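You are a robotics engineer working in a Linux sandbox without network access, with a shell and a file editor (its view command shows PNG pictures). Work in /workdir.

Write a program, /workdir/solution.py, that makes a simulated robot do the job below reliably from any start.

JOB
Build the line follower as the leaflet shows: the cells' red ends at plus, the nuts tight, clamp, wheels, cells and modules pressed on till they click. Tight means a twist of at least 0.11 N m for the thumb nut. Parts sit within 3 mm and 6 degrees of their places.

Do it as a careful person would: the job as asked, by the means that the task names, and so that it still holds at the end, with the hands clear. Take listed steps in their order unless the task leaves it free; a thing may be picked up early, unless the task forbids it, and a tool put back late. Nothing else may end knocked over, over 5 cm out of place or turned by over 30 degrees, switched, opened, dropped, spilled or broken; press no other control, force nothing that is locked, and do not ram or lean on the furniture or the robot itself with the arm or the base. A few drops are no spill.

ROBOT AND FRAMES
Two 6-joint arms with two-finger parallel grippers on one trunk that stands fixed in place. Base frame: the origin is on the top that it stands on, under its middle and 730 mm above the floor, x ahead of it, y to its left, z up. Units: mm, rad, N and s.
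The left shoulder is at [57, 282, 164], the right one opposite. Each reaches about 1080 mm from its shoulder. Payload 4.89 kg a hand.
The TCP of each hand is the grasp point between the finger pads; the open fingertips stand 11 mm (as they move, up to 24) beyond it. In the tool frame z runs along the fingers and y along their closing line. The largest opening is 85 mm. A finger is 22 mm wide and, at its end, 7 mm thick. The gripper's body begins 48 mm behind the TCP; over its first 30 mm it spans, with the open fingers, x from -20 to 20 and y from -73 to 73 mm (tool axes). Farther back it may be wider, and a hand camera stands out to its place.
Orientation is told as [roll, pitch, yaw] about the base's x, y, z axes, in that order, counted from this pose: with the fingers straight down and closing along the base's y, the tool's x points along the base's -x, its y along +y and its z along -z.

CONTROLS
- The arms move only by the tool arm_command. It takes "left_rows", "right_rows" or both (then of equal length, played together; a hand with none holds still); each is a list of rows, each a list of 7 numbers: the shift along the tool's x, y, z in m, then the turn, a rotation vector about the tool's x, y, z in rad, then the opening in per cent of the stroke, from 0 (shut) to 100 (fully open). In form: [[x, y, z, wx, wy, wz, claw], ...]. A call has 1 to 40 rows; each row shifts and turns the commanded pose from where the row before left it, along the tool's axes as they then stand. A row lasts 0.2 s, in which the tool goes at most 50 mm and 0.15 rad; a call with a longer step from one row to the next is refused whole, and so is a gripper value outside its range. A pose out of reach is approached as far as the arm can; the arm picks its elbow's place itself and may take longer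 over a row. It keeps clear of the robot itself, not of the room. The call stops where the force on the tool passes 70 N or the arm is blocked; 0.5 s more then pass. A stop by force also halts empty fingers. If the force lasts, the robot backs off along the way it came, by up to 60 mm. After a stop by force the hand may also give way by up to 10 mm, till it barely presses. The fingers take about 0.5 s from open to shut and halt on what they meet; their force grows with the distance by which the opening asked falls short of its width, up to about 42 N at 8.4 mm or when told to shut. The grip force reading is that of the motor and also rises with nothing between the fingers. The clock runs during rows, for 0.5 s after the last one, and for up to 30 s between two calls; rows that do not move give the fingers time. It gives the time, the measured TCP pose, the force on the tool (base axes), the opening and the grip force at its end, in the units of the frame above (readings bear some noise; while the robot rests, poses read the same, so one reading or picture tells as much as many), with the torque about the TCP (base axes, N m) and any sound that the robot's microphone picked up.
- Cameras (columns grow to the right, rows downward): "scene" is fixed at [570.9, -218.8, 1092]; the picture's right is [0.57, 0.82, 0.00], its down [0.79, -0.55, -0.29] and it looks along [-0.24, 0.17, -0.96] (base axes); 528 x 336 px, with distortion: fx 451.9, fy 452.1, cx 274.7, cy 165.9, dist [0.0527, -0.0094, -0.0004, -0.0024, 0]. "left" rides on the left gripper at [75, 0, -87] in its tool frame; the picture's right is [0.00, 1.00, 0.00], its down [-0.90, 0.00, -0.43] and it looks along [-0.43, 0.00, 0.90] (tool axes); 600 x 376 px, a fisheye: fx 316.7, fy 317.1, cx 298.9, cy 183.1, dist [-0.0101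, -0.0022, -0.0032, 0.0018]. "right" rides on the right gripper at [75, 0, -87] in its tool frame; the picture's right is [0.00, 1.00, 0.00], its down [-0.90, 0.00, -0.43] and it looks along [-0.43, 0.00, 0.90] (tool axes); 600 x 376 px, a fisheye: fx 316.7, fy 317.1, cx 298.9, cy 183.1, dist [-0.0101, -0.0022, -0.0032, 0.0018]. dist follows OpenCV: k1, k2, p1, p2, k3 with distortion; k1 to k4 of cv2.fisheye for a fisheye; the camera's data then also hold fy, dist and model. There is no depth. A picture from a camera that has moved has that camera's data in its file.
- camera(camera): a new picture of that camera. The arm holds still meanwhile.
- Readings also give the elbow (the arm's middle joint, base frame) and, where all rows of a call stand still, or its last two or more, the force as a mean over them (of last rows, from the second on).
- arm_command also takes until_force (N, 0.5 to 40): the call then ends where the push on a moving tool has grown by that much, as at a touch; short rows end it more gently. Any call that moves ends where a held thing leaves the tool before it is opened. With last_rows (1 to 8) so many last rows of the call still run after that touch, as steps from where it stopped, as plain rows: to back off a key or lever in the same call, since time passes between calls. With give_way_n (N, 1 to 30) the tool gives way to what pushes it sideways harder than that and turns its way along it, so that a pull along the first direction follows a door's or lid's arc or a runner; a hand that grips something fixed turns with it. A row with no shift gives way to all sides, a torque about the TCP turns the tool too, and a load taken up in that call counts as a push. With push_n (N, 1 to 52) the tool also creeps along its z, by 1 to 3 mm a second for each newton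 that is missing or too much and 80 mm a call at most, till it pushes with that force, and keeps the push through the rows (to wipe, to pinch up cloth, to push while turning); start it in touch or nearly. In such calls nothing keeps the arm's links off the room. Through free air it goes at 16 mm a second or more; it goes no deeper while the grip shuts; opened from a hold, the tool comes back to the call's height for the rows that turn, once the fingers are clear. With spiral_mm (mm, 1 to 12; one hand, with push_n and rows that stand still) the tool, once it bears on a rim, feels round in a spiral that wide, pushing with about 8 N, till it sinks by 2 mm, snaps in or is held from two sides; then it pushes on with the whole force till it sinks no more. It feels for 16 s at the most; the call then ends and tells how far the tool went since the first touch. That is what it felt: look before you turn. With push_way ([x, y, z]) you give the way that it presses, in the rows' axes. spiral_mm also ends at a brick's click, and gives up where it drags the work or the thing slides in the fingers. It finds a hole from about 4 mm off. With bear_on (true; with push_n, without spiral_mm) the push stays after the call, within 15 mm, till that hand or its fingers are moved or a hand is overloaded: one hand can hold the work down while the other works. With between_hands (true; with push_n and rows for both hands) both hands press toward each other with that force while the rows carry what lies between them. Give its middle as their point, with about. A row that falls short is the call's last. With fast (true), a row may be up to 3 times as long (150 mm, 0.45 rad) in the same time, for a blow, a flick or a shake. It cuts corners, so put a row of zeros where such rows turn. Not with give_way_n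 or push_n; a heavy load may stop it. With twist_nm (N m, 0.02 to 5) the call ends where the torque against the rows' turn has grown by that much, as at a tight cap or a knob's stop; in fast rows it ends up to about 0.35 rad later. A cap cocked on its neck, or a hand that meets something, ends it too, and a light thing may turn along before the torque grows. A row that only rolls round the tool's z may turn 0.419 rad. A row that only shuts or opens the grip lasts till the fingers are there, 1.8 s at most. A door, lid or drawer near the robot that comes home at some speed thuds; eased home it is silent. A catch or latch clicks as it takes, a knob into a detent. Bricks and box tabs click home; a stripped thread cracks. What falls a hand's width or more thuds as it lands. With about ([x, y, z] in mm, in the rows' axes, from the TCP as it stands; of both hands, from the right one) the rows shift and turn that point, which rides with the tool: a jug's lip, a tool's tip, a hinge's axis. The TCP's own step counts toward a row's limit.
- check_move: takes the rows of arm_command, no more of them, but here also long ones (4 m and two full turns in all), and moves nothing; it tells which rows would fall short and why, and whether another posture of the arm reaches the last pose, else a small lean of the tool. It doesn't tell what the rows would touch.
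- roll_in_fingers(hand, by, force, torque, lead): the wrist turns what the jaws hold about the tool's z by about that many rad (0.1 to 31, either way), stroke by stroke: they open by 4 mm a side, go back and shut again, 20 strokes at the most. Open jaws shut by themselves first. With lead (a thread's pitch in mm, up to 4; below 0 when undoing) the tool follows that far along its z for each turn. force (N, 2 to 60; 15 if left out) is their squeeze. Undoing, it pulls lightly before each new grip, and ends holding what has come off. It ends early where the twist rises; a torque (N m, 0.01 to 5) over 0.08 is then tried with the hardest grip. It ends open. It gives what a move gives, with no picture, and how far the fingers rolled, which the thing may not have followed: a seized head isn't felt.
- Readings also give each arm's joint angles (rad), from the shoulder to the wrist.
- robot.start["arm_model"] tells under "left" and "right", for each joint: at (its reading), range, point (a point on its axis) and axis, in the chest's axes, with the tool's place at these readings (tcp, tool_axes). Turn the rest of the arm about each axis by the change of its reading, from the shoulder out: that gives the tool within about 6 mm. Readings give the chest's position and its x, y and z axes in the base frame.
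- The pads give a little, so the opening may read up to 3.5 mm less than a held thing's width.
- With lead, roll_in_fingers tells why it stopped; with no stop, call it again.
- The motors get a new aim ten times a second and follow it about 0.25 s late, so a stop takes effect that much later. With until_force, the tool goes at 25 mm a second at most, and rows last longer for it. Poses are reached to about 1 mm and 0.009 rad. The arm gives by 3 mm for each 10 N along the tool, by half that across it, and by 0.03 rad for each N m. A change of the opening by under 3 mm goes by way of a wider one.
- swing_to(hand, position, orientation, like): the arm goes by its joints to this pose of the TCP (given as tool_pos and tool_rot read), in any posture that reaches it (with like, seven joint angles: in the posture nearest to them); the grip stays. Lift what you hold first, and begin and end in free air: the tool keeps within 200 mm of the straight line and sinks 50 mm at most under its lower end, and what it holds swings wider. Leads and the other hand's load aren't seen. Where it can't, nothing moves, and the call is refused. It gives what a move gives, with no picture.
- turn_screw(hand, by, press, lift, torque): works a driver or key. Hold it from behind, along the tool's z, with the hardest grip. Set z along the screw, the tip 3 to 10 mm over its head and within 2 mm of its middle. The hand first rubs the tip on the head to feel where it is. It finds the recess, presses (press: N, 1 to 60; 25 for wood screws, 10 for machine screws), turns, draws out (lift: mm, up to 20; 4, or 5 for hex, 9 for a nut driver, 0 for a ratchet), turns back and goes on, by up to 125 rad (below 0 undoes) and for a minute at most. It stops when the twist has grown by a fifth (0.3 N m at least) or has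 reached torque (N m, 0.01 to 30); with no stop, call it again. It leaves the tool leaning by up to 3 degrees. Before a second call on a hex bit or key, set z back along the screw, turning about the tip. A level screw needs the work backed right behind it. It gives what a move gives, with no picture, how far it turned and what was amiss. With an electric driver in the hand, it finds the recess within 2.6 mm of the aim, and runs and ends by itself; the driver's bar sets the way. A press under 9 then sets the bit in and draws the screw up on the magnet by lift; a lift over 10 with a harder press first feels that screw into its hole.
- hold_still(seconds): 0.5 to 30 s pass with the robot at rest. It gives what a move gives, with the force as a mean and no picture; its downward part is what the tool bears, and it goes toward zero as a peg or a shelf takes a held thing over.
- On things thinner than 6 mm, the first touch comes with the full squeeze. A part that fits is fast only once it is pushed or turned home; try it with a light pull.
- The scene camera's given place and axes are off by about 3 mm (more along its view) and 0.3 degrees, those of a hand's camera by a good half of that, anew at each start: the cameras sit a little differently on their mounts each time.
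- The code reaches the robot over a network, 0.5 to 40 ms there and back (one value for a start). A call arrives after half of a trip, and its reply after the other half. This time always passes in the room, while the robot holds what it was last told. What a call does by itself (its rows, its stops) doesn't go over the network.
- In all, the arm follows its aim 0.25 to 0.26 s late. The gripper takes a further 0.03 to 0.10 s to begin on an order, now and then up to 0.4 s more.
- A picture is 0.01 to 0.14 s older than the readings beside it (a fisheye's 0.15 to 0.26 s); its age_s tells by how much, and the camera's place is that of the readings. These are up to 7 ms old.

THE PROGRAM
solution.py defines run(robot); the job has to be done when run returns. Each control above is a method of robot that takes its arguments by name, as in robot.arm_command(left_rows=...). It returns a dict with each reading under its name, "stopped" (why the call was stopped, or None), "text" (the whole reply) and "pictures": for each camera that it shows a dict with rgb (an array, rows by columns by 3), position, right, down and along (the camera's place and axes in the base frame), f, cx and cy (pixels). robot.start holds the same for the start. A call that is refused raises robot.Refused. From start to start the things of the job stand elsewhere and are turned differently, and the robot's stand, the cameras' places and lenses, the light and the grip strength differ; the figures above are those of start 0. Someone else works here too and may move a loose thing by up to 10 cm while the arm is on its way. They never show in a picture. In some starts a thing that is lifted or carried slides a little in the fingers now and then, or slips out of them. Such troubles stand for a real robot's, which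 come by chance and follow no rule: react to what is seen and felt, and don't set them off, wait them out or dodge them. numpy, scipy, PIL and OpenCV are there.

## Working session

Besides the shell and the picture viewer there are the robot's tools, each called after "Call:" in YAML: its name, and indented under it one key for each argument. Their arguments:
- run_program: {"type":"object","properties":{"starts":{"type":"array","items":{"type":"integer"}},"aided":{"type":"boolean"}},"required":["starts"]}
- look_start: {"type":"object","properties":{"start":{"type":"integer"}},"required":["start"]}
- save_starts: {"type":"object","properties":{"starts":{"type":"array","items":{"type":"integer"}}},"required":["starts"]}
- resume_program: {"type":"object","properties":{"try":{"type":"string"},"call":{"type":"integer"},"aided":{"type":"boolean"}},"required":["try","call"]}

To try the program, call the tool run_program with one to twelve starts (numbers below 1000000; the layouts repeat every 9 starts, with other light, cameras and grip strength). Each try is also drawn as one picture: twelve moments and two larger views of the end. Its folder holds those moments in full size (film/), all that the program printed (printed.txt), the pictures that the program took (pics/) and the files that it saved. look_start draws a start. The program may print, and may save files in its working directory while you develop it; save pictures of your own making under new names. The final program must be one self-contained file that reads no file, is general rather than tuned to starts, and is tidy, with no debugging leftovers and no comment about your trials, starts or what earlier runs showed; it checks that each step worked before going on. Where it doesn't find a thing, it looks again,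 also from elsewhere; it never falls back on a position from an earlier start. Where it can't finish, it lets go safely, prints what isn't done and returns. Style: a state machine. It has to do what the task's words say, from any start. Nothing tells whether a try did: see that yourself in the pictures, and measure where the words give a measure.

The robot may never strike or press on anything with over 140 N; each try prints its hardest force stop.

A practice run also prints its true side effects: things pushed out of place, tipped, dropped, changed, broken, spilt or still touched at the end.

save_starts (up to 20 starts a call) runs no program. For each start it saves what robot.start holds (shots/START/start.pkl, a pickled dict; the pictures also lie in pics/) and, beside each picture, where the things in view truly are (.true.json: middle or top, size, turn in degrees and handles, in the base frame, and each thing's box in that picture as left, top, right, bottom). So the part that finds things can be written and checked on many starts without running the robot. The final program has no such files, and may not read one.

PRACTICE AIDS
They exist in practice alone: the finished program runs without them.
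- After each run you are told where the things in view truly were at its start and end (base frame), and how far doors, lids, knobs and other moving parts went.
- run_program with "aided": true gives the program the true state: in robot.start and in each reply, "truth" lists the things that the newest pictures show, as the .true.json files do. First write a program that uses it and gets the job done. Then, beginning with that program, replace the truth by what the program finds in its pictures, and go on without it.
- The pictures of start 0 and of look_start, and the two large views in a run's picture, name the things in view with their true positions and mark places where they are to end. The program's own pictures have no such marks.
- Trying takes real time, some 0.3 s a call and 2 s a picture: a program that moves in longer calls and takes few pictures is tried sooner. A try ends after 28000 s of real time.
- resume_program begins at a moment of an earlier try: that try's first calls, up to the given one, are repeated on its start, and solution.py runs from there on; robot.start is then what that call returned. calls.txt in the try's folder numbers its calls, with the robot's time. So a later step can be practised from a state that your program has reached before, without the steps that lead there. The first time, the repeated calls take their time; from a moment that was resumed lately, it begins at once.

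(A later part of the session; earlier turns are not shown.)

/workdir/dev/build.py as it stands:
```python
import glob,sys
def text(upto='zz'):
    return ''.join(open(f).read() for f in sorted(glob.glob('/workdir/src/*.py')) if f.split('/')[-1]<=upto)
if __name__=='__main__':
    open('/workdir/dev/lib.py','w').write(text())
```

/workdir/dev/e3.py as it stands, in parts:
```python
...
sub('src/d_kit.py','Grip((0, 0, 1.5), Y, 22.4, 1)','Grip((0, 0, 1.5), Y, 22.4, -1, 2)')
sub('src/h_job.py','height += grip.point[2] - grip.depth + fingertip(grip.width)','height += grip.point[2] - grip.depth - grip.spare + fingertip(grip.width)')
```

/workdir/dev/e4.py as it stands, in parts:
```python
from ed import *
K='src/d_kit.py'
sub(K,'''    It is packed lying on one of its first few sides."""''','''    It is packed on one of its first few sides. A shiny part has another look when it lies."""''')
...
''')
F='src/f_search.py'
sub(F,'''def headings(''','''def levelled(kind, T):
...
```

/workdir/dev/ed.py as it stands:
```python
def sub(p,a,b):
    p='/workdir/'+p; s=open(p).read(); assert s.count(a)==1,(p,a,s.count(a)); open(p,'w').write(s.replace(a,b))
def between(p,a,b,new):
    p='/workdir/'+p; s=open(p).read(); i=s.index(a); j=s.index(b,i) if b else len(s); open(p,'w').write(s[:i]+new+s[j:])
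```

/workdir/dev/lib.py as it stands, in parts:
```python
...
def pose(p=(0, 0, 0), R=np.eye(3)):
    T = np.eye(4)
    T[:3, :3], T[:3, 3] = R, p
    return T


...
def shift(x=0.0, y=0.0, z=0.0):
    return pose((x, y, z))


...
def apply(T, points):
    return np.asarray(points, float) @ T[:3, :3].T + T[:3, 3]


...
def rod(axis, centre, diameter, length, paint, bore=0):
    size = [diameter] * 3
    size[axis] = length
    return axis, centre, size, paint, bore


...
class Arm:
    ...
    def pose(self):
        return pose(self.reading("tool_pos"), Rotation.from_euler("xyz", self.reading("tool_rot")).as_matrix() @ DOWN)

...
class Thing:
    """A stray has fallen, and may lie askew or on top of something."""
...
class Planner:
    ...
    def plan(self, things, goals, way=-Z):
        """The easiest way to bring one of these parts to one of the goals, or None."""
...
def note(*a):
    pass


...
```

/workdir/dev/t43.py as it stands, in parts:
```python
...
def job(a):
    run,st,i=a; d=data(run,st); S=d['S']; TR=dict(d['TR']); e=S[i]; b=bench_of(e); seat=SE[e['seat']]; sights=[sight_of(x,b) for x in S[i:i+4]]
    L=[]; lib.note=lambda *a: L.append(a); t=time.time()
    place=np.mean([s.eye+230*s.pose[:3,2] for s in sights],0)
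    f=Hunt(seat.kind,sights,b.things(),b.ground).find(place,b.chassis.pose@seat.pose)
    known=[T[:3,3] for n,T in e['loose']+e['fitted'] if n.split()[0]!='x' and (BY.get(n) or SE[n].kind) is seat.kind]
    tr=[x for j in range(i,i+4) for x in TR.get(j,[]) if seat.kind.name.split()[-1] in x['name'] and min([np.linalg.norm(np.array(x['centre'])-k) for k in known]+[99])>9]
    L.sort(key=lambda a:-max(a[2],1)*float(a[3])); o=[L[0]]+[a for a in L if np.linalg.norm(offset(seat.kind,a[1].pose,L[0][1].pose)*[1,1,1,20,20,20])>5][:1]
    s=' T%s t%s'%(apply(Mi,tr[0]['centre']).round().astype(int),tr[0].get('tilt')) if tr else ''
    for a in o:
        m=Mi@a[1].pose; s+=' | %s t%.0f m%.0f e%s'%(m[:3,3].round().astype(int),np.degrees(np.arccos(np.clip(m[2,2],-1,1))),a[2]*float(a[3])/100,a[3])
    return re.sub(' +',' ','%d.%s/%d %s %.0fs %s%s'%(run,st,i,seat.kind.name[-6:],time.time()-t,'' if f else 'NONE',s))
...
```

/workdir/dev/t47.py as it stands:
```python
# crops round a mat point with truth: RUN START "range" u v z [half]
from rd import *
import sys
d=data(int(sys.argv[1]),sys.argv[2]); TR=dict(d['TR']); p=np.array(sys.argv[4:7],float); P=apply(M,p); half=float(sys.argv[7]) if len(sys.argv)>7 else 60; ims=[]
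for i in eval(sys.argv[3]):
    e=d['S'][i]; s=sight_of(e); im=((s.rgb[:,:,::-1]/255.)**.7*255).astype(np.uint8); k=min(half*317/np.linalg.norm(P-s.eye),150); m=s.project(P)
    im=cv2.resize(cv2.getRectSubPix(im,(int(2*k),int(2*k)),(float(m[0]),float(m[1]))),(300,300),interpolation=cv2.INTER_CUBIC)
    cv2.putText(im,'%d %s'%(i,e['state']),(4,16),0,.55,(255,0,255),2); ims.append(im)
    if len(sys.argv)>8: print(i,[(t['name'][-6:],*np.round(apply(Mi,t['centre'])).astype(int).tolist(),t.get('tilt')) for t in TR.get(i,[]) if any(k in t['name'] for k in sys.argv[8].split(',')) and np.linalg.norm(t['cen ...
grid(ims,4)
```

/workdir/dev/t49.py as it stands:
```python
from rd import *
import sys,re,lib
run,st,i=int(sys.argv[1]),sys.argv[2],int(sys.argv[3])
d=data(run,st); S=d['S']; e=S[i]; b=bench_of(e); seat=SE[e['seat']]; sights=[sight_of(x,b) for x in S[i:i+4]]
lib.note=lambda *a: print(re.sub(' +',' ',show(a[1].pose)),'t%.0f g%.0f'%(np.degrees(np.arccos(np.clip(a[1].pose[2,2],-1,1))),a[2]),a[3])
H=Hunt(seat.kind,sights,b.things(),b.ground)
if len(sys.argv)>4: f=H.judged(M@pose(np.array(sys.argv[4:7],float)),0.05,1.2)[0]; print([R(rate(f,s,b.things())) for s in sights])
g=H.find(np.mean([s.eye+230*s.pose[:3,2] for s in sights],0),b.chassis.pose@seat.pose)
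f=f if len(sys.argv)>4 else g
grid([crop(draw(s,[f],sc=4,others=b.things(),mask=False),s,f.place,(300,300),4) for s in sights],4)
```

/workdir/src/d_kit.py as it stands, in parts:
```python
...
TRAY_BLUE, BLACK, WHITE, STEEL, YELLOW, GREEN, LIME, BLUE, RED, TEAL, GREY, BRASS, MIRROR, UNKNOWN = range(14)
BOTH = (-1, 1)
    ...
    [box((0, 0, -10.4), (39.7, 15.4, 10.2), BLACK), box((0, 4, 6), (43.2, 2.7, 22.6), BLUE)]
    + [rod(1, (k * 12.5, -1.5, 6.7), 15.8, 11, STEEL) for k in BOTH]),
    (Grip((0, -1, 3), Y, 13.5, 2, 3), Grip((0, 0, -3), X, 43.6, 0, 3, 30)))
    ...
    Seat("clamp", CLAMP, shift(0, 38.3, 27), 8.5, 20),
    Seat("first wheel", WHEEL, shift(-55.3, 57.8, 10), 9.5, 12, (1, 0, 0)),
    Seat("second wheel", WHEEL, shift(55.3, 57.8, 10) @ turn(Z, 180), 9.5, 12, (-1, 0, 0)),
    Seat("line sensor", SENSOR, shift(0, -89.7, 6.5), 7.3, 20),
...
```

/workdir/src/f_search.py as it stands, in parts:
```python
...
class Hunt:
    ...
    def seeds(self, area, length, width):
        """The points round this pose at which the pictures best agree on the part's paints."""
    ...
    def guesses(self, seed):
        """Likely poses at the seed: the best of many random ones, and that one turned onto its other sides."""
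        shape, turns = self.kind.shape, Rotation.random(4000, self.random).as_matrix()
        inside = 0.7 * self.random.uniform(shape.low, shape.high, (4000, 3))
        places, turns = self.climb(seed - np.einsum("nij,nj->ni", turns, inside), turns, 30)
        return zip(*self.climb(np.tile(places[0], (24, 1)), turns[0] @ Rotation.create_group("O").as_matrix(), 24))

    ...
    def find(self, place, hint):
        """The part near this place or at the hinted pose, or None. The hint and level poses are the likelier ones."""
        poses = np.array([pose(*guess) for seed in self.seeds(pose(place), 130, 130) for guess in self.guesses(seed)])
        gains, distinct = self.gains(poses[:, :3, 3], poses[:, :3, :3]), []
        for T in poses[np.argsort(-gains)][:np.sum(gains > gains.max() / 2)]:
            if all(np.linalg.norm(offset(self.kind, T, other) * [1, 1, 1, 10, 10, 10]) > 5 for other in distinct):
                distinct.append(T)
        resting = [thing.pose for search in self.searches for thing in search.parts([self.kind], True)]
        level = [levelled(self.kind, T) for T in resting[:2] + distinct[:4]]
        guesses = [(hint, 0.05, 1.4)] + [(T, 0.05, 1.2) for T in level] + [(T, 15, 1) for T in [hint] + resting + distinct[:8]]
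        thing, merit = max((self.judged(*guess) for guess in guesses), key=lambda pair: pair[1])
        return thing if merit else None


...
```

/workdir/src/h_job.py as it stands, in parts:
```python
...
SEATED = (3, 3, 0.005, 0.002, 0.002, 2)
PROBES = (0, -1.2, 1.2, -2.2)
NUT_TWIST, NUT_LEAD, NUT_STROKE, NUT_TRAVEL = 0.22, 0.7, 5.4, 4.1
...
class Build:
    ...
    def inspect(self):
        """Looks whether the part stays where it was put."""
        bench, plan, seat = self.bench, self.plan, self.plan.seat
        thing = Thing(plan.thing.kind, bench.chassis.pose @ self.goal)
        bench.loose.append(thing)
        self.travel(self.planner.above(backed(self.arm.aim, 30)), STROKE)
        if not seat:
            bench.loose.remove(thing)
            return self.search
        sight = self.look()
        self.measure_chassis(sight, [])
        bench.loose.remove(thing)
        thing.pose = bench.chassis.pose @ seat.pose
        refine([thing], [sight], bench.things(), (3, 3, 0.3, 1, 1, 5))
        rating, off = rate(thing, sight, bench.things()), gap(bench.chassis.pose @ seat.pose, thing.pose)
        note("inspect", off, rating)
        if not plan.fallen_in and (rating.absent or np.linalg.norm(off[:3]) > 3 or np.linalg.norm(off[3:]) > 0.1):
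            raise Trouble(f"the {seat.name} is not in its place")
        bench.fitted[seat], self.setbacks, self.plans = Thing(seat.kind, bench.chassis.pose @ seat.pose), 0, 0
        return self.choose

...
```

```bash
cd /workdir/dev; python - <<'E'
from ed import *
sub('src/d_kit.py','shift(-55.3, 57.8, 10)','shift(-55.3, 57.8, 10.8)')
sub('src/d_kit.py','shift(55.3, 57.8, 10)','shift(55.3, 57.8, 10.7)')
sub('src/h_job.py','PROBES = (0, -1.2, 1.2, -2.2)','PROBES = (0, 0.8, -0.8, 1.6)')
sub('src/h_job.py','''        if not plan.fallen_in and (rating.absent or np.linalg.norm(off[:3]) > 3 or np.linalg.norm(off[3:]) > 0.1):''','''        doubtful = rating.absent or rating.edges < 0.42 and not seat.push
        if not plan.fallen_in and (doubtful or np.linalg.norm(off[:3]) > 3 or np.linalg.norm(off[3:]) > 0.1):''')
E
python build.py; cd ../runs; g(){ echo "== $1"; grep -v "hunt\|imprint\|move failed\|chassis \[\|^choose\|^recover\|^search\|in hand \[0.0 0.0 0.0 0.0 0.0" 025_start$1/log.txt | grep -m1 -B$3 -A$4 "$2" | cut -c1-125 | sed 's/ real=.*pic=/ p/'; }; g 25 "insert: the thumb" 9 5; g 23 "nut is not between" 6 6; g 26 "DROP sonar" 0 14; g 27 "DROP contr" 0 4; g 31 "DROP motor dr" 0 10; g 22 "DROP sonar" 0 2
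```

```text
== 25
    press 5 5.6 [-0.6 -0.0 5.6 -0.3 0.3 0.3] [0.4 -2.3 2.5] 0
    touch 6.1 [0.2 -0.0 6.1 0.5 -0.1 -0.1] [-0.1 0.4 -0.1] 0
    press 5 6.0 [0.3 0.3 6.0 0.4 -0.0 0.0] [-0.4 -3.7 6.3] 0
    press 8 spiral_mm 6.2 [0.3 -0.7 6.2 0.8 -0.0 -0.0] [-0.6 2.1 -0.2] 0
    press 12 5.9 [0.2 -0.6 5.9 0.7 0.3 -0.1] [-1.7 -0.0 12.8] 0
    touch 8.0 [0.5 0.5 8.0 -0.1 0.2 -0.1] [-0.1 -1.1 0.5] 0
    press 5 7.8 [0.6 0.4 7.8 -0.0 0.6 -0.2] [-1.1 2.0 5.4] 0
    press 8 spiral_mm 9.3 [8.5 4.1 9.3 0.1 -0.1 1.4] [7.0 9.7 7.6] 0
    press 12 9.2 [8.4 4.0 9.2 -0.1 0.0 1.6] [7.4 8.8 13.3] 0
!! insert: the thumb nut slipped out
  found thumb nut(253.6 -319.3 79.9 | 1 0 30)
  plan seat thumb nut(253.6 -319.3 79.9 | -0 1 -60) w 22.4 lean 1 1
  hover thumb nut(253.6 -319.3 79.9 | -0 1 -60) s1.00 p0.97 e0.71 g3148
  shut 22.7 [0.5 -0.2 -0.1 -0.1 0.3 -0.4]
    touch 4.7 [0.3 0.2 4.7 -0.2 0.3 -0.4] [-0.4 -0.0 0.3] 0
== 23
    stroke 21.9 [1.4 -3.5 -1.9] [-5.0 -3.0 0.0] None
    rolled 5.8 the twist at the wrist rose to the torque asked for
  inspect [0.3 -0.8 0.0 -0.1 -0.0 -0.0] s1.00 p0.97 e0.62 g3052
  plan seat thumb nut(666.9 -384.3 15.8 | -0 0 118) w 22.4 lean 10 10
  hover thumb nut(666.2 -384.6 15.8 | -0 0 118) s1.00 p0.92 e0.77 g2745
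  shut 0.1 [-0.6 -0.5 -0.5 -0.0 -0.0 0.2]
!! grasp: the thumb nut is not between the fingers
  forgot thumb nut(666.2 -384.6 15.8 | -0 0 118) s1.00 p0.00 e0.00 g-2780
  found thumb nut(599.3 -372.2 15.8 | 0 0 -50)
  plan seat thumb nut(599.3 -372.2 15.8 | 0 0 -50) w 22.4 lean 0 0
  hover thumb nut(599.6 -372.3 15.8 | -0 0 -50) s1.00 p0.98 e0.84 g3479
  shut 22.2 [-0.1 -0.1 -0.8 0.1 0.1 0.2]
    touch 3.9 [0.1 0.2 3.9 -0.0 0.4 0.1] [-0.4 -0.7 0.4] 0
== 26
  DROP sonar 7 12 [-0.7 -62.2 101.6]
!! carry: the sonar slipped out
  found None
survey sonar t=1614 p148
!! survey: not every sonar was found
  found None
survey sonar t=1685 p160
!! survey: not every sonar was found
  found sonar(228.2 -325.4 90.5 | 1 -28 5)
  plan seat sonar(228.2 -325.4 90.5 | 1 -28 5) w 13.5 lean 18 10
  hover sonar(227.9 -325.5 90.5 | 1 -28 5) s1.00 p0.90 e0.68 g3181
  shut 13.5 [0.1 -0.6 0.4 0.1 -0.1 0.3]
   true slide [-18.5 -9.1 0.1] tilt 0 0
    touch 3.7 [-0.3 -0.4 3.7 -0.0 0.0 -0.1] [0.6 0.1 -1.6] 0
    press 10 1.3 [-0.4 -0.1 1.3 0.1 0.2 -0.1] [-1.7 0.1 5.5] 0
== 27
  DROP controller 16 20 [0.1 9.1 93.0]
!! carry: the controller slipped out
  found controller(296.4 -249.3 30.2 | 95 90 125)
!! choose: there is no way to take the controller
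  found controller(297.0 -248.9 29.7 | 30 89 58)
== 31
  DROP motor driver 12 16 [0.9 67.9 89.6]
!! carry: the motor driver slipped out
  found motor driver(225.4 -215.5 77.7 | 108 -1 2)
!! choose: there is no way to take the motor driver
  found motor driver(225.1 -215.6 78.0 | -109 0 -179)
!! choose: there is no way to take the motor driver
  found motor driver(225.2 -215.5 77.9 | -109 -0 -178)
  plan aside motor driver(225.2 -215.5 77.9 | -109 -0 -178) w 27.6 lean 41 30
  hover motor driver(225.4 -215.2 77.9 | -109 -0 -179) s1.00 p0.90 e0.87 g3877
  shut 27.7 [0.3 -0.3 0.3 -0.0 0.0 -0.1]
    touch 18.7 [0.5 -1.6 18.7 -0.1 -0.0 0.4] [-0.1 0.8 -0.6] 0
== 22
  DROP sonar 6 12 [0.4 -65.1 110.2]
!! carry: the sonar slipped out
  found None
```

```bash
cd /workdir/dev; OMP_NUM_THREADS=1 timeout 570 python t43.py "25," "motor|clamp|wheel|sensor|cell|deck|sonar|controller" 1 | cut -c1-125
```

```text
25.22/95 sonar 16s NONE | [ 209 -284 49] t90 m3 e0.22 | [ 208 -291 47] t90 m3 e0.17
25.23/39 wheel 24s T[ 521 -159 37] t87 | [ 522 -159 37] t3 m256 e0.86 | [ 521 -159 37] t0 m195 e0.66
25.23/88 p deck 29s T[ 221 -229 17] t0 | [ 220 -229 17] t0 m1729 e0.90 | [ 220 -229 17] t0 m1258 e0.70
25.24/17 motor 26s T[ 100 -240 20] t90 | [ 108 -240 20] t0 m185 e0.73 | [ 108 -240 20] t180 m127 e0.59
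25.24/28 motor 27s T[ 307 -226 20] t90 | [ 315 -227 21] t0 m169 e0.74 | [ 315 -227 21] t180 m125 e0.64
25.24/60 sensor 23s T[ 220 -343 36] t0 | [ 221 -343 36] t0 m259 e0.84 | [ 221 -343 35] t0 m73 e0.29
25.24/151 driver 22s | [ 212 -186 82] t19 m102 e0.84 | [ 210 -186 80] t0 m54 e0.57
25.25/52 cell 24s T[ 441 -260 18] t11 | [ 440 -260 18] t0 m174 e0.85 | [ 440 -260 19] t22 m80 e0.68
25.25/137 roller 25s | [ 340 -268 21] t0 m288 e0.86 | [ 340 -268 21] t0 m118 e0.55
25.26/16 motor 24s T[ 102 -212 20] t90 | [ 109 -213 21] t0 m143 e0.72 | [ 109 -213 21] t180 m98 e0.58
25.26/40 wheel 21s T[ 422 -159 37] t87 | [ 422 -159 37] t0 m251 e0.80 | [ 422 -159 37] t0 m191 e0.73
25.26/100 p deck 29s T[ -45 -211 17] t0 | [ -44 -212 17] t0 m1659 e0.85 | [ -44 -212 17] t0 m1268 e0.68
25.26/144 sonar 19s NONE | [ 228 -326 62] t151 m22 e0.27 | [ 224 -321 66] t143 m22 e0.31
25.27/66 p deck 28s T[ 216 -246 82] t0 | [ 216 -247 82] t0 m2730 e0.89 | [ 216 -247 71] t180 m1985 e0.86
25.27/101 roller 23s | [ 296 -249 30] t90 m160 e0.72 | [ 296 -249 30] t90 m122 e0.58
25.28/17 motor 16s T[ 181 -215 39] t90 | [ 189 -214 40] t0 m207 e0.70 | [ 186 -214 43] t81 m92 e0.53
25.28/31 clamp 16s T[ 454 -130 18] t90 | [ 454 -130 19] t90 m139 e0.89 | [ 454 -130 19] t90 m136 e0.88
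25.28/62 cell 17s T[ 279 -245 40] t61 | [ 278 -245 41] t98 m81 e0.76 | [ 278 -242 38] t97 m29 e0.46
25.29/85 sonar 19s | [ 427 -376 18] t90 m137 e0.79 | [ 426 -376 18] t91 m47 e0.45
25.29/110 driver 16s | [ 357 -206 74] t27 m73 e0.85 | [ 354 -203 78] t24 m21 e0.38
25.29/122 roller 22s | [ 415 -242 19] t180 m297 e0.73 | [ 415 -242 19] t180 m286 e0.71
25.30/47 cell 18s T[ 232 -287 47] t36 | [ 231 -287 48] t18 m141 e0.78 | [ 229 -288 52] t0 m116 e0.59
25.30/132 roller 20s | [ 360 -275 21] t0 m305 e0.87 | [ 360 -275 21] t0 m130 e0.57
25.31/17 motor 21s T[ 44 -260 20] t90 | [ 52 -260 21] t0 m194 e0.74 | [ 52 -260 22] t90 m110 e0.49
25.31/41 wheel 22s T[ 419 -159 37] t87 | [ 419 -159 37] t3 m235 e0.88 | [ 419 -159 38] t3 m188 e0.82
25.31/53 sensor 21s T[ 220 -343 36] t0 | [ 220 -344 36] t0 m264 e0.87 | [ 220 -343 36] t0 m83 e0.33
25.31/118 driver 18s | [ 225 -215 78] t108 m108 e0.82 | [ 226 -218 78] t90 m61 e0.63
25.32/127 roller 24s | [ 412 -265 20] t0 m313 e0.88 | [ 412 -265 20] t1 m104 e0.52
```

```bash
cd /workdir/dev; python - <<'E'
from ed import *
sub('src/f_search.py','''        poses = np.array([pose(*guess) for seed in self.seeds(pose(place), 130, 130) for guess in self.guesses(seed)])
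''','''        seeds = self.seeds(pose(place), 130, 130) + [hint[:3, 3] + 5 * Z]
        note("seeds", *seeds)
        poses = np.array([pose(*guess) for seed in seeds for guess in self.guesses(seed)])
''')
sub('dev/t49.py',"lib.note=lambda *a: print(","lib.note=lambda *a: print([apply(Mi,x).round() for x in a[1:]]) if a[0]=='seeds' else print(")
sub('dev/t49.py',"f=f if len(sys.argv)>4 else g","f=f if len(sys.argv)>4 else g or Thing(seat.kind,b.chassis.pose@seat.pose)")
sub('dev/t43.py',"lib.note=lambda *a: L.append(a)","lib.note=lambda *a: a[0]=='seeds' or L.append(a)")
E
python build.py; OMP_NUM_THREADS=1 python t49.py 25 26 144
```

```text
[array([ 231., -324.,   72.]), array([ 228., -327.,  108.]), array([ 208., -296.,   68.]), array([ 220., -314.,   89.])]
 221.48 -314.15 81.63 | 0.0 0.0 3.0 t0 g-3721 0.23
 220.57 -321.78 58.50 | 180.0 -0.0 171.5 t180 g10171 0.11
 226.05 -326.32 61.61 | 180.0 0.0 -172.9 t180 g7403 0.12
 222.35 -325.11 62.53 | 180.0 0.0 3.9 t180 g8068 0.18
 218.86 -310.96 63.55 | -90.0 -0.0 4.0 t90 g8124 0.13
 221.66 -315.09 82.58 | 3.1 -0.4 -1.6 t3 g-4010 0.18
 228.23 -325.69 61.61 | -154.6 14.8 -178.7 t151 g8092 0.27
 226.32 -320.52 59.10 | 149.1 3.6 171.7 t149 g6985 0.23
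 223.87 -317.00 59.20 | -152.7 -20.5 -3.6 t146 g6385 0.13
 221.15 -310.86 67.32 | -112.5 -6.5 9.9 t112 g7227 0.22
 223.64 -320.75 65.62 | -143.3 -2.9 2.0 t143 g7013 0.31
 224.78 -320.81 57.23 | -151.9 -0.3 -15.0 t152 g6506 0.27
 225.44 -326.02 62.28 | -152.1 0.4 177.6 t152 g7799 0.23
 223.40 -313.87 66.71 | -123.5 1.0 -8.9 t124 g7589 0.19
```

View /workdir/v/a.png

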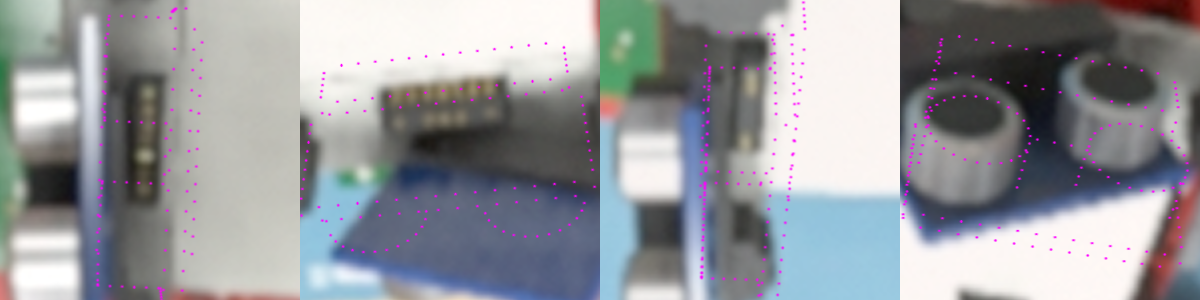

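```bash
cd /workdir/dev; python - <<'E'
from ed import *
sub('src/d_kit.py','''    + [rod(1, (k * 12.5, -1.5, 6.7), 15.8, 11, STEEL) for k in BOTH]),''','''    + [rod(1, (k * 12.5, -1.5, 6.7), *size) for k in BOTH for size in ((15.8, 11, STEEL), (12, 11.2, BLACK))]),''')
E
python build.py; OMP_NUM_THREADS=1 python t49.py 25 26 144 | sort -k9 | tail -4; cp ../v/a.png ../v/b.png; OMP_NUM_THREADS=1 python t49.py 25 26 168 | sort -k9 | tail -2; cp ../v/a.png ../v/c.png; OMP_NUM_THREADS=1 python t49.py 25 29 85 | sort -k9 | tail -2; cp ../v/a.png ../v/d.png; OMP_NUM_THREADS=1 python t47.py 25 27 "range(101,105)" 296 -249 30 70; python -c "
import cv2,numpy as np
cv2.imwrite('/workdir/v/a.png',np.vstack([cv2.imread('/workdir/v/%s.png'%k) for k in 'bcda']))"
```

```text
 228.96 -324.64 60.27 | -160.6 18.1 175.6 t154 g6905 0.19
 221.28 -319.44 58.88 | -180.0 -0.0 -172.4 t180 g7600 0.24
 217.09 -329.66 50.08 | -180.0 0.0 2.4 t180 g779 0.25
 223.69 -326.56 61.95 | -180.0 -0.0 8.4 t180 g9301 0.16
 224.79 -325.22 59.13 | 180.0 0.0 -173.5 t180 g7037 0.26
 224.62 -324.84 59.12 | -180.0 0.0 1.9 t180 g7198 0.32
 427.80 -371.00 8.46 | 44.7 -11.0 29.1 t46 g6750 0.42
 427.20 -372.52 9.42 | 38.3 -5.7 17.9 t39 g7380 0.35
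```

View /workdir/v/a.png

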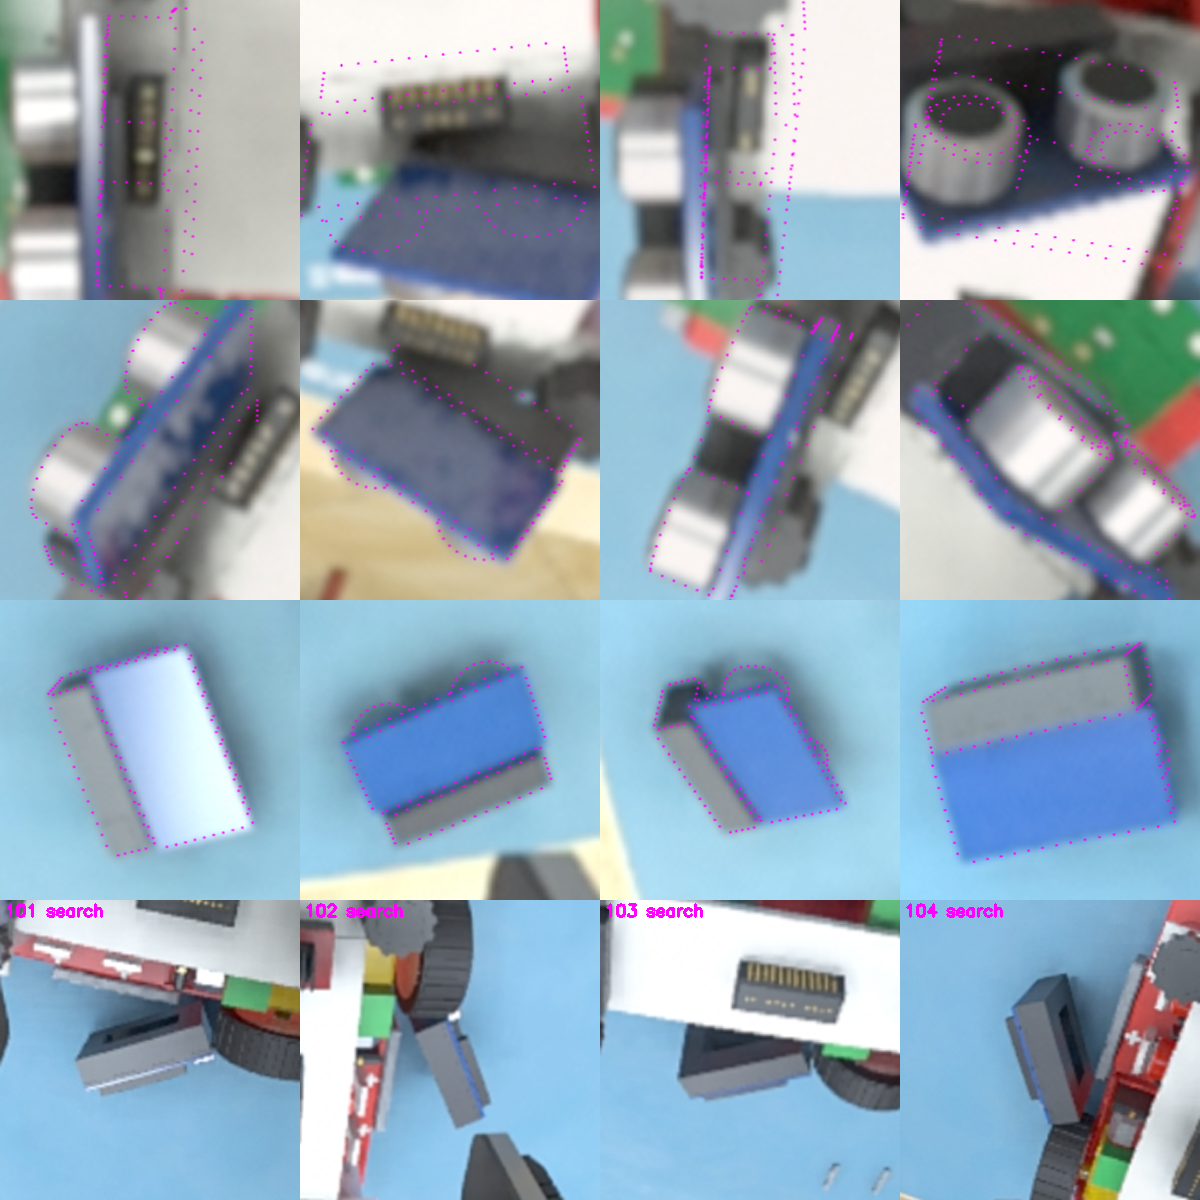

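```bash
cd /workdir && ls && wc -l src/*.py && cat dev/build.py && cat dev/cfg.py && cat solution.py
```

```text
dev
pics
runs
shots
solution.py
src
start0
v
  175 src/a_geometry.py
   60 src/b_camera.py
  169 src/c_arm.py
  202 src/d_kit.py
  260 src/e_vision.py
  272 src/f_search.py
  244 src/g_plan.py
  425 src/h_job.py
 1807 total
import glob,sys
def text(upto='zz'):
    return ''.join(open(f).read() for f in sorted(glob.glob('/workdir/src/*.py')) if f.split('/')[-1]<=upto)
if __name__=='__main__':
    open('/workdir/dev/lib.py','w').write(text())
DROP=0.3; OVER=0.25; FIRST=[0,0,2,5,8,12]; MOST_SETBACKS=6
import sys; sys.path.insert(0,'/workdir/dev')
import harness
def run(robot): harness.go(robot)
```

```bash
cd /workdir && cat src/a_geometry.py src/b_camera.py src/c_arm.py
```

```text
"""Builds the line follower kit with the right arm and its hand camera."""

import collections
import contextlib
import functools
import itertools
import re
from dataclasses import dataclass

import cv2
import numpy as np
from scipy.ndimage import gaussian_filter
from scipy.spatial.transform import Rotation

# ------------------------------------------------------------------------------------------------
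# Poses are 4 x 4 matrices in mm.
# ------------------------------------------------------------------------------------------------

X, Y, Z = np.eye(3)


def unit(v):
    return v / (np.linalg.norm(v, axis=-1, keepdims=True) + 1e-12)


def combinations(*values):
    return np.array(list(itertools.product(*values)), float)


def spin(vector):
    return cv2.Rodrigues(np.asarray(vector, float))[0]


def spin_vector(R):
    return Rotation.from_matrix(R).as_rotvec()


def pose(p=(0, 0, 0), R=np.eye(3)):
    T = np.eye(4)
    T[:3, :3], T[:3, 3] = R, p
    return T


def turn(axis, degrees):
    return pose(R=spin(axis * np.radians(degrees)))


def shift(x=0.0, y=0.0, z=0.0):
    return pose((x, y, z))


def inverse(T):
    return np.linalg.inv(T)


def apply(T, points):
    return np.asarray(points, float) @ T[:3, :3].T + T[:3, 3]


def moved(T, by):
    return pose(T[:3, 3] + by, T[:3, :3])


def nudged(T, step):
    """T shifted by step[:3] and turned about its own origin by step[3:], both in the base's axes."""
    return pose(T[:3, 3] + step[:3], spin(step[3:]) @ T[:3, :3])


def gap(A, B):
    """The step that takes A to B."""
    return np.r_[B[:3, 3] - A[:3, 3], spin_vector(B[:3, :3] @ A[:3, :3].T)]


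def angle_between(a, b):
    return np.degrees(np.arccos(np.clip(unit(a) @ unit(b), -1, 1)))


# ------------------------------------------------------------------------------------------------
# Shapes are unions of painted boxes and cylinders.
# ------------------------------------------------------------------------------------------------

def box(centre, size, paint):
    return -1, centre, size, paint, 0


def bevelled(centre, size, bevel, paint):
    return [box(centre, np.array(size) - 2 * bevel * (1 - axis), paint) for axis in (X, Y, Z)]


def rod(axis, centre, diameter, length, paint, bore=0):
    size = [diameter] * 3
    size[axis] = length
    return axis, centre, size, paint, bore


class Shape:
    def __init__(self, solids):
        self.axis = np.array([s[0] for s in solids])
        self.centre = np.array([s[1] for s in solids], float)
        self.half = np.array([s[2] for s in solids], float) / 2
        self.paint, self.bore = np.array([s[3] for s in solids]), np.array([s[4] for s in solids]) / 2
        self.radial = ((np.arange(3) != self.axis[:, None]) & (self.axis[:, None] >= 0)).astype(float)
        self.radius = (self.half * self.radial).max(1)
        self.low, self.high = (self.centre - self.half).min(0), (self.centre + self.half).max(0)
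        self.middle, self.reach = (self.low + self.high) / 2, np.linalg.norm(self.high - self.low) / 2
        self.edges = self._edges()
        self.skin = self.points(*self.edges[:2])

    def _edges(self, spacing=1.8):
        """Samples along all sharp edges: the solid, the place in its unit box and the tangent."""
        solid, place, tangent = [], [], []
        for i, (axis, half) in enumerate(zip(self.axis, self.half)):
            for a in range(3) if axis < 0 else [axis]:
                b, c = (a + 1) % 3, (a + 2) % 3
                A, B, C = np.eye(3)[[a, b, c]]
                if axis < 0:
                    n = int(min(2 * half[a] / spacing, 4 + half[a] / 2))
                    for t, s, r in itertools.product((np.arange(n) + 1) / (n + 1) * 2 - 1, (-1, 1), (-1, 1)):
                        solid.append(i), place.append(t * A + s * B + r * C), tangent.append(A)
                else:
                    n = int(np.clip(2 * np.pi * half[b] / spacing, 12, 60))
                    radii = [1, self.bore[i] / half[b]] if self.bore[i] else [1]
                    for t, s, r in itertools.product(np.arange(n) * 2 * np.pi / n, (-1, 1), radii):
                        solid.append(i), place.append(s * A + r * (np.cos(t) * B + np.sin(t) * C))
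                        tangent.append(np.cos(t) * C - np.sin(t) * B)
        return np.array(solid), np.array(place), np.array(tangent)

    def outline(self, eye):
        """The sharp edges and the cylinders' contour lines as seen from eye."""
        solid, place, tangent = ([a] for a in self.edges)
        for i in np.flatnonzero(self.axis >= 0):
            A, away = np.eye(3)[self.axis[i]], (eye - self.centre[i]) * self.radial[i]
            lean = self.radius[i] / (np.linalg.norm(away) + 1e-9)
            n = int(self.half[i] @ A)
            if lean < 0.7 and n:
                along = ((np.arange(n) + 1) / (n + 1) * 2 - 1)[:, None] * A
                for s in (-1, 1):
                    place.append(along + unit(away) * lean + s * np.cross(A, unit(away)) * np.sqrt(1 - lean ** 2))
                    solid.append(np.full(n, i)), tangent.append(np.tile(A, (n, 1)))
        return np.concatenate(solid), np.concatenate(place), np.concatenate(tangent)

    def points(self, solid, place):
        return self.centre[solid] + self.half[solid] * place

    def cast(self, eye, rays):
        """Depth and paint of each ray's first hit; the depth is inf for a miss."""
        rays = np.where(np.abs(rays) < 1e-9, 1e-9, rays)
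        offset = self.centre - eye
        mid = [np.outer(1 / rays[:, a], offset[:, a]) for a in range(3)]
        span = [np.outer(1 / np.abs(rays[:, a]), self.half[:, a]) for a in range(3)]
        enters = [m - s for m, s in zip(mid, span)]
        leave = np.minimum(np.minimum(mid[0] + span[0], mid[1] + span[1]), mid[2] + span[2])
        a, b = rays ** 2 @ self.radial.T + 1e-12, rays @ (offset * self.radial).T
        square = b * b - a * ((offset ** 2 * self.radial).sum(1) - self.radius ** 2)
        root, is_round = np.sqrt(np.maximum(square, 0)), self.axis >= 0
        enters.append(np.where(is_round, np.where(square > 0, (b - root) / a, np.inf), -np.inf))
        leave = np.minimum(leave, np.where(is_round, (b + root) / a, np.inf))
        enter = np.maximum(np.maximum(enters[0], enters[1]), np.maximum(enters[2], enters[3]))
        if self.bore.any():
            root = np.sqrt(np.maximum(square - a * (self.radius ** 2 - self.bore ** 2), 0)) * (self.bore > 0)
            enter = np.where(np.abs(a * enter - b) < root, (b + root) / a, enter)
        enter = np.where((enter < leave) & (enter > 0), enter, np.inf)
        return enter.min(1), self.paint[enter.argmin(1)]

    def touches(self, points, room):
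        """Whether any point is nearer to the shape than its room."""
        near = ((points > self.low - room[:, None]) & (points < self.high + room[:, None])).all(1)
        if not near.any():
            return False
        points, room = points[near], room[near, None]
        k = ((self.centre + self.half > (points - room).min(0)) & (self.centre - self.half < (points + room).max(0))).all(1)
        d = np.abs(points[:, None] - self.centre[k])
        across = np.linalg.norm(d * self.radial[k], axis=2, keepdims=True) - self.radius[k, None]
        d = np.where(self.radial[k] > 0, across / np.where(across > 0, np.sqrt(2), 1), d - self.half[k])
        return (np.linalg.norm(np.maximum(d, 0), axis=2) + np.minimum(d.max(2), 0) < room).any()


# ------------------------------------------------------------------------------------------------
# Cameras
# ------------------------------------------------------------------------------------------------

class View:
    """A picture with its lens and the camera's pose (x right, y down, z along)."""

    def __init__(self, data):
        u, _, vt = np.linalg.svd(np.array([data["right"], data["down"], data["along"]], float).T)
        self.pose = pose(data["position"], u @ vt)
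        self.focal = np.array([data["f"], data.get("fy", data["f"])])
        self.centre = np.array([data["cx"], data["cy"]])
        self.dist, self.fisheye = np.array(data["dist"], float), data["model"] == "fisheye"
        self.rgb = np.asarray(data["rgb"], np.float32)
        self.size = np.array(self.rgb.shape[1::-1])

    @property
    def eye(self):
        return self.pose[:3, 3]

    def _stretch(self, s):
        k = self.dist
        return 1 + s * (k[0] + s * (k[1] + s * (k[2] + s * k[3] if self.fisheye else k[4])))

    def _skew(self, q):
        p1, p2 = self.dist[2:4]
        x, y = q[..., 0], q[..., 1]
        return np.stack([2 * p1 * x * y + p2 * (3 * x * x + y * y), p1 * (x * x + 3 * y * y) + 2 * p2 * x * y], -1)

    def pixels(self, local):
        """Where points, given in the camera's own axes, show in the picture."""
        q, depth = local[..., :2], local[..., 2:]
        if self.fisheye:
            angle = np.arctan2(np.linalg.norm(q, axis=-1, keepdims=True), depth)
            return unit(q) * angle * self._stretch(angle ** 2) * self.focal + self.centre
        q = np.clip(q / np.maximum(depth, 1e-3), -2, 2)
        return (q * self._stretch((q * q).sum(-1, keepdims=True)) + self._skew(q)) * self.focal + self.centre

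    def project(self, points):
        return self.pixels((points - self.eye) @ self.pose[:3, :3])

    def rays(self, pixels):
        q = seen = (pixels - self.centre) / self.focal
        for _ in range(3):
            q = (seen if self.fisheye else seen - self._skew(q)) / self._stretch((q * q).sum(-1, keepdims=True))
        angle = np.linalg.norm(q, axis=-1, keepdims=True)
        local = (unit(q) * np.sin(angle), np.cos(angle)) if self.fisheye else (q, np.ones_like(angle))
        return unit(np.concatenate(local, -1)) @ self.pose[:3, :3].T

    def on_level(self, pixels, z):
        rays = self.rays(pixels)
        return self.eye + rays * (z - self.eye[2]) / np.minimum(rays[..., 2:], -1e-3)

    def shows(self, pixels, border=4):
        return ((pixels > border) & (pixels < self.size - 1 - border)).all(-1)

    def sample(self, pixels):
        return cv2.remap(self.rgb, pixels.astype(np.float32), None, cv2.INTER_CUBIC, borderMode=cv2.BORDER_REPLICATE)


# ------------------------------------------------------------------------------------------------
# The arm
# ------------------------------------------------------------------------------------------------

DOWN = np.diag([-1.0, 1.0, -1.0])
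STROKE = 85.0
JOINTS = [0, 1, 3, 4, 5, 6]


class Trouble(Exception):
    """A step did not work out."""


def upright(yaw, lean=np.zeros(3)):
    """The tool's axes: fingers down, turned by yaw, then leant by a level rotation vector."""
    return spin(lean) @ spin(Z * yaw) @ DOWN


def yaw_and_lean(R):
    lean = unit(np.cross(-Z, R[:, 2])) * np.radians(angle_between(-Z, R[:, 2]))
    level = spin(-lean) @ R @ DOWN
    return np.arctan2(level[1, 0], level[0, 0]), lean


def wrap(angle):
    return (angle + np.pi) % (2 * np.pi) - np.pi


class Chain:
    """The kinematics of one arm."""

    def __init__(self, start, side):
        model, chest = start["arm_model"][side], pose(start["chest position"], np.array(start["chest axes"]).T)
        self.at, self.range = np.array(model["at"])[JOINTS], np.array(model["range"])[JOINTS]
        self.point = apply(chest, model["point"])[JOINTS]
        self.axis = unit(np.array(model["axis"])[JOINTS] @ chest[:3, :3].T)
        self.tool = chest @ pose(model["tcp"], Rotation.from_matrix(np.array(model["tool_axes"]).T).as_matrix())

    def forward(self, q):
        """The tool's pose, and a point and the axis of each joint."""
        T, points, axes = np.eye(4), [], []
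        for point, axis, angle in zip(self.point, self.axis, q - self.at):
            points.append(apply(T, point)), axes.append(T[:3, :3] @ axis)
            R = spin(axis * angle)
            T = T @ pose(point - R @ point, R)
        return T @ self.tool, np.array(points), np.array(axes)

    def solve(self, target, q):
        """The joint angles near q that give this pose, or None."""
        weight = np.repeat([1 / 300, 1], 3)
        for _ in range(40):
            T, points, axes = self.forward(q)
            error = gap(T, target) * weight
            if np.linalg.norm(error) < 1e-3:
                q = np.r_[q[:5], wrap(q[5])]
                return q if ((q > self.range[:, 0] + 0.06) & (q < self.range[:, 1] - 0.06)).all() else None
            J = np.c_[np.cross(axes, T[:3, 3] - points), axes].T * weight[:, None]
            step = np.linalg.solve(J.T @ J + 1e-4 * np.eye(6), J.T @ error)
            q = q + step / max(1, np.abs(step).max() / 0.5)
        return None


class Arm:
    def __init__(self, robot, side):
        self.robot, self.side, self.reply = robot, side, dict(robot.start)
        self.chain = Chain(robot.start, side)
        self.aim, self.opening, self.clicks = self.pose, min(self.width, STROKE), 0

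    def call(self, control, **arguments):
        self.reply.update({"stopped": None, **getattr(self.robot, control)(**arguments)})
        self.clicks += any(re.match("heard.*(snap|click)", line) for line in self.reply["text"].splitlines())
        return self.reply

    def reading(self, name):
        return np.array(self.reply[f"{self.side}_{name}"], float)

    @property
    def pose(self):
        return pose(self.reading("tool_pos"), Rotation.from_euler("xyz", self.reading("tool_rot")).as_matrix() @ DOWN)

    @property
    def joints(self):
        return self.reading("joint angles")[JOINTS]

    @property
    def width(self):
        return float(self.reading("gripper_width"))

    @property
    def force(self):
        return self.reading("force")

    def row(self, A, B):
        step = inverse(A) @ B
        claw = float(np.clip(100 * self.opening / STROKE, 0, 100))
        return [*(step[:3, 3] / 1000).tolist(), *spin_vector(step[:3, :3]).tolist(), claw]

    def line(self, A, B, step=45.0):
        """Poses from A to B, a row apart."""
        whole = gap(A, B)
        n = int(np.ceil(max(np.linalg.norm(whole[:3]) / step, np.linalg.norm(whole[3:]) / 0.14, 1)))
        return [nudged(A, whole * (i + 1) / n) for i in range(n)]

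    def move(self, *way, opening=None, step=45.0, rest=1, **options):
        """Goes through these poses and rests for some rows; tells whether the call ran to its end."""
        self.opening = self.opening if opening is None else opening
        poses = [self.aim]
        for target in way:
            poses += self.line(poses[-1], target, step)
        poses += [poses[-1]] * rest
        rows = [self.row(A, B) for A, B in zip(poses, poses[1:])]
        for i in range(0, len(rows), 40):
            if self.call("arm_command", **{f"{self.side}_rows": rows[i:i + 40]}, **options)["stopped"]:
                break
        miss = gap(self.pose, poses[-1])
        arrived = not self.reply["stopped"] and np.linalg.norm(miss[:3]) < 7 and np.linalg.norm(miss[3:]) < 0.06
        at_ease = rest > 1 and np.linalg.norm(self.force) < 3
        self.aim = self.pose if at_ease or not arrived or "push_n" in options else poses[-1]
        return arrived

    def roll(self, angle, **options):
        """Turns the tool about its own axis; tells whether the call ran to its end."""
        n = int(abs(angle) / 0.41) + 1
        rows = [self.row(np.eye(4), pose(R=spin(Z * angle / n)))] * n + [self.row(np.eye(4), np.eye(4))]
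        self.call("arm_command", **{f"{self.side}_rows": rows}, **options)
        self.aim = self.pose
        return not self.reply["stopped"]

    def settle(self, target, tolerance=0.3, tries=4):
        """Corrects the aim until the measured pose is the target."""
        for _ in range(tries):
            miss = gap(self.pose, target)
            if np.linalg.norm(miss[:3] * [1, 1, 0.5]) < tolerance and np.linalg.norm(miss[3:]) < tolerance / 60:
                break
            self.move(nudged(self.aim, miss * 0.8), rest=2)

    def posture(self, T):
        """The joint angles for this pose with the elbow up, or None."""
        ends = (self.chain.tool, T)
        wrists = [P[:3, 3] - 242 * P[:3, 2] - self.chain.point[0] for P in ends]
        swing = wrap(np.diff([np.arctan2(wrist[1], wrist[0]) for wrist in wrists])[0])
        yaw = np.diff([yaw_and_lean(P[:3, :3])[0] for P in ends])[0]
        q = self.chain.solve(T, self.chain.at + [swing, 0, 0, 0, 0, wrap(swing - yaw)])
        return q if q is not None and q[2] > 0.35 and 0.5 < q[4] < 2.6 and abs(q[5]) < 2.9 else None

    def sweep(self, A, qa, B):
        """Poses from A to B that turn the hand the way round which its last joint allows."""
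        qb = self.posture(B)
        if qb is None:
            raise Trouble("a pose is out of reach")
        (yaw_a, lean_a), (yaw_b, lean_b) = yaw_and_lean(A[:3, :3]), yaw_and_lean(B[:3, :3])
        by_joints = (qb[0] - qa[0]) - (qb[5] - qa[5])
        swing = by_joints + wrap(yaw_b - yaw_a - by_joints)
        n = int(max(abs(swing) / 0.55, np.linalg.norm(lean_b - lean_a) / 0.55, 0)) + 1
        return [pose(A[:3, 3] + s * (B - A)[:3, 3], upright(yaw_a + s * swing, lean_a + s * (lean_b - lean_a)))
                for s in (np.arange(n) + 1) / n]

    def reaches(self, *way):
        poses = [self.aim, *way]
        rows = [self.row(A, B) for A, B in zip(poses, poses[1:])]
        return "every row is in reach" in self.robot.check_move(**{f"{self.side}_rows": rows})["text"]

    def can_go(self, first, *more):
        return self.reaches(*self.sweep(self.aim, self.joints, first), *more)

    def can_work(self, *way):
        return all(self.posture(T) is not None for T in way)
```

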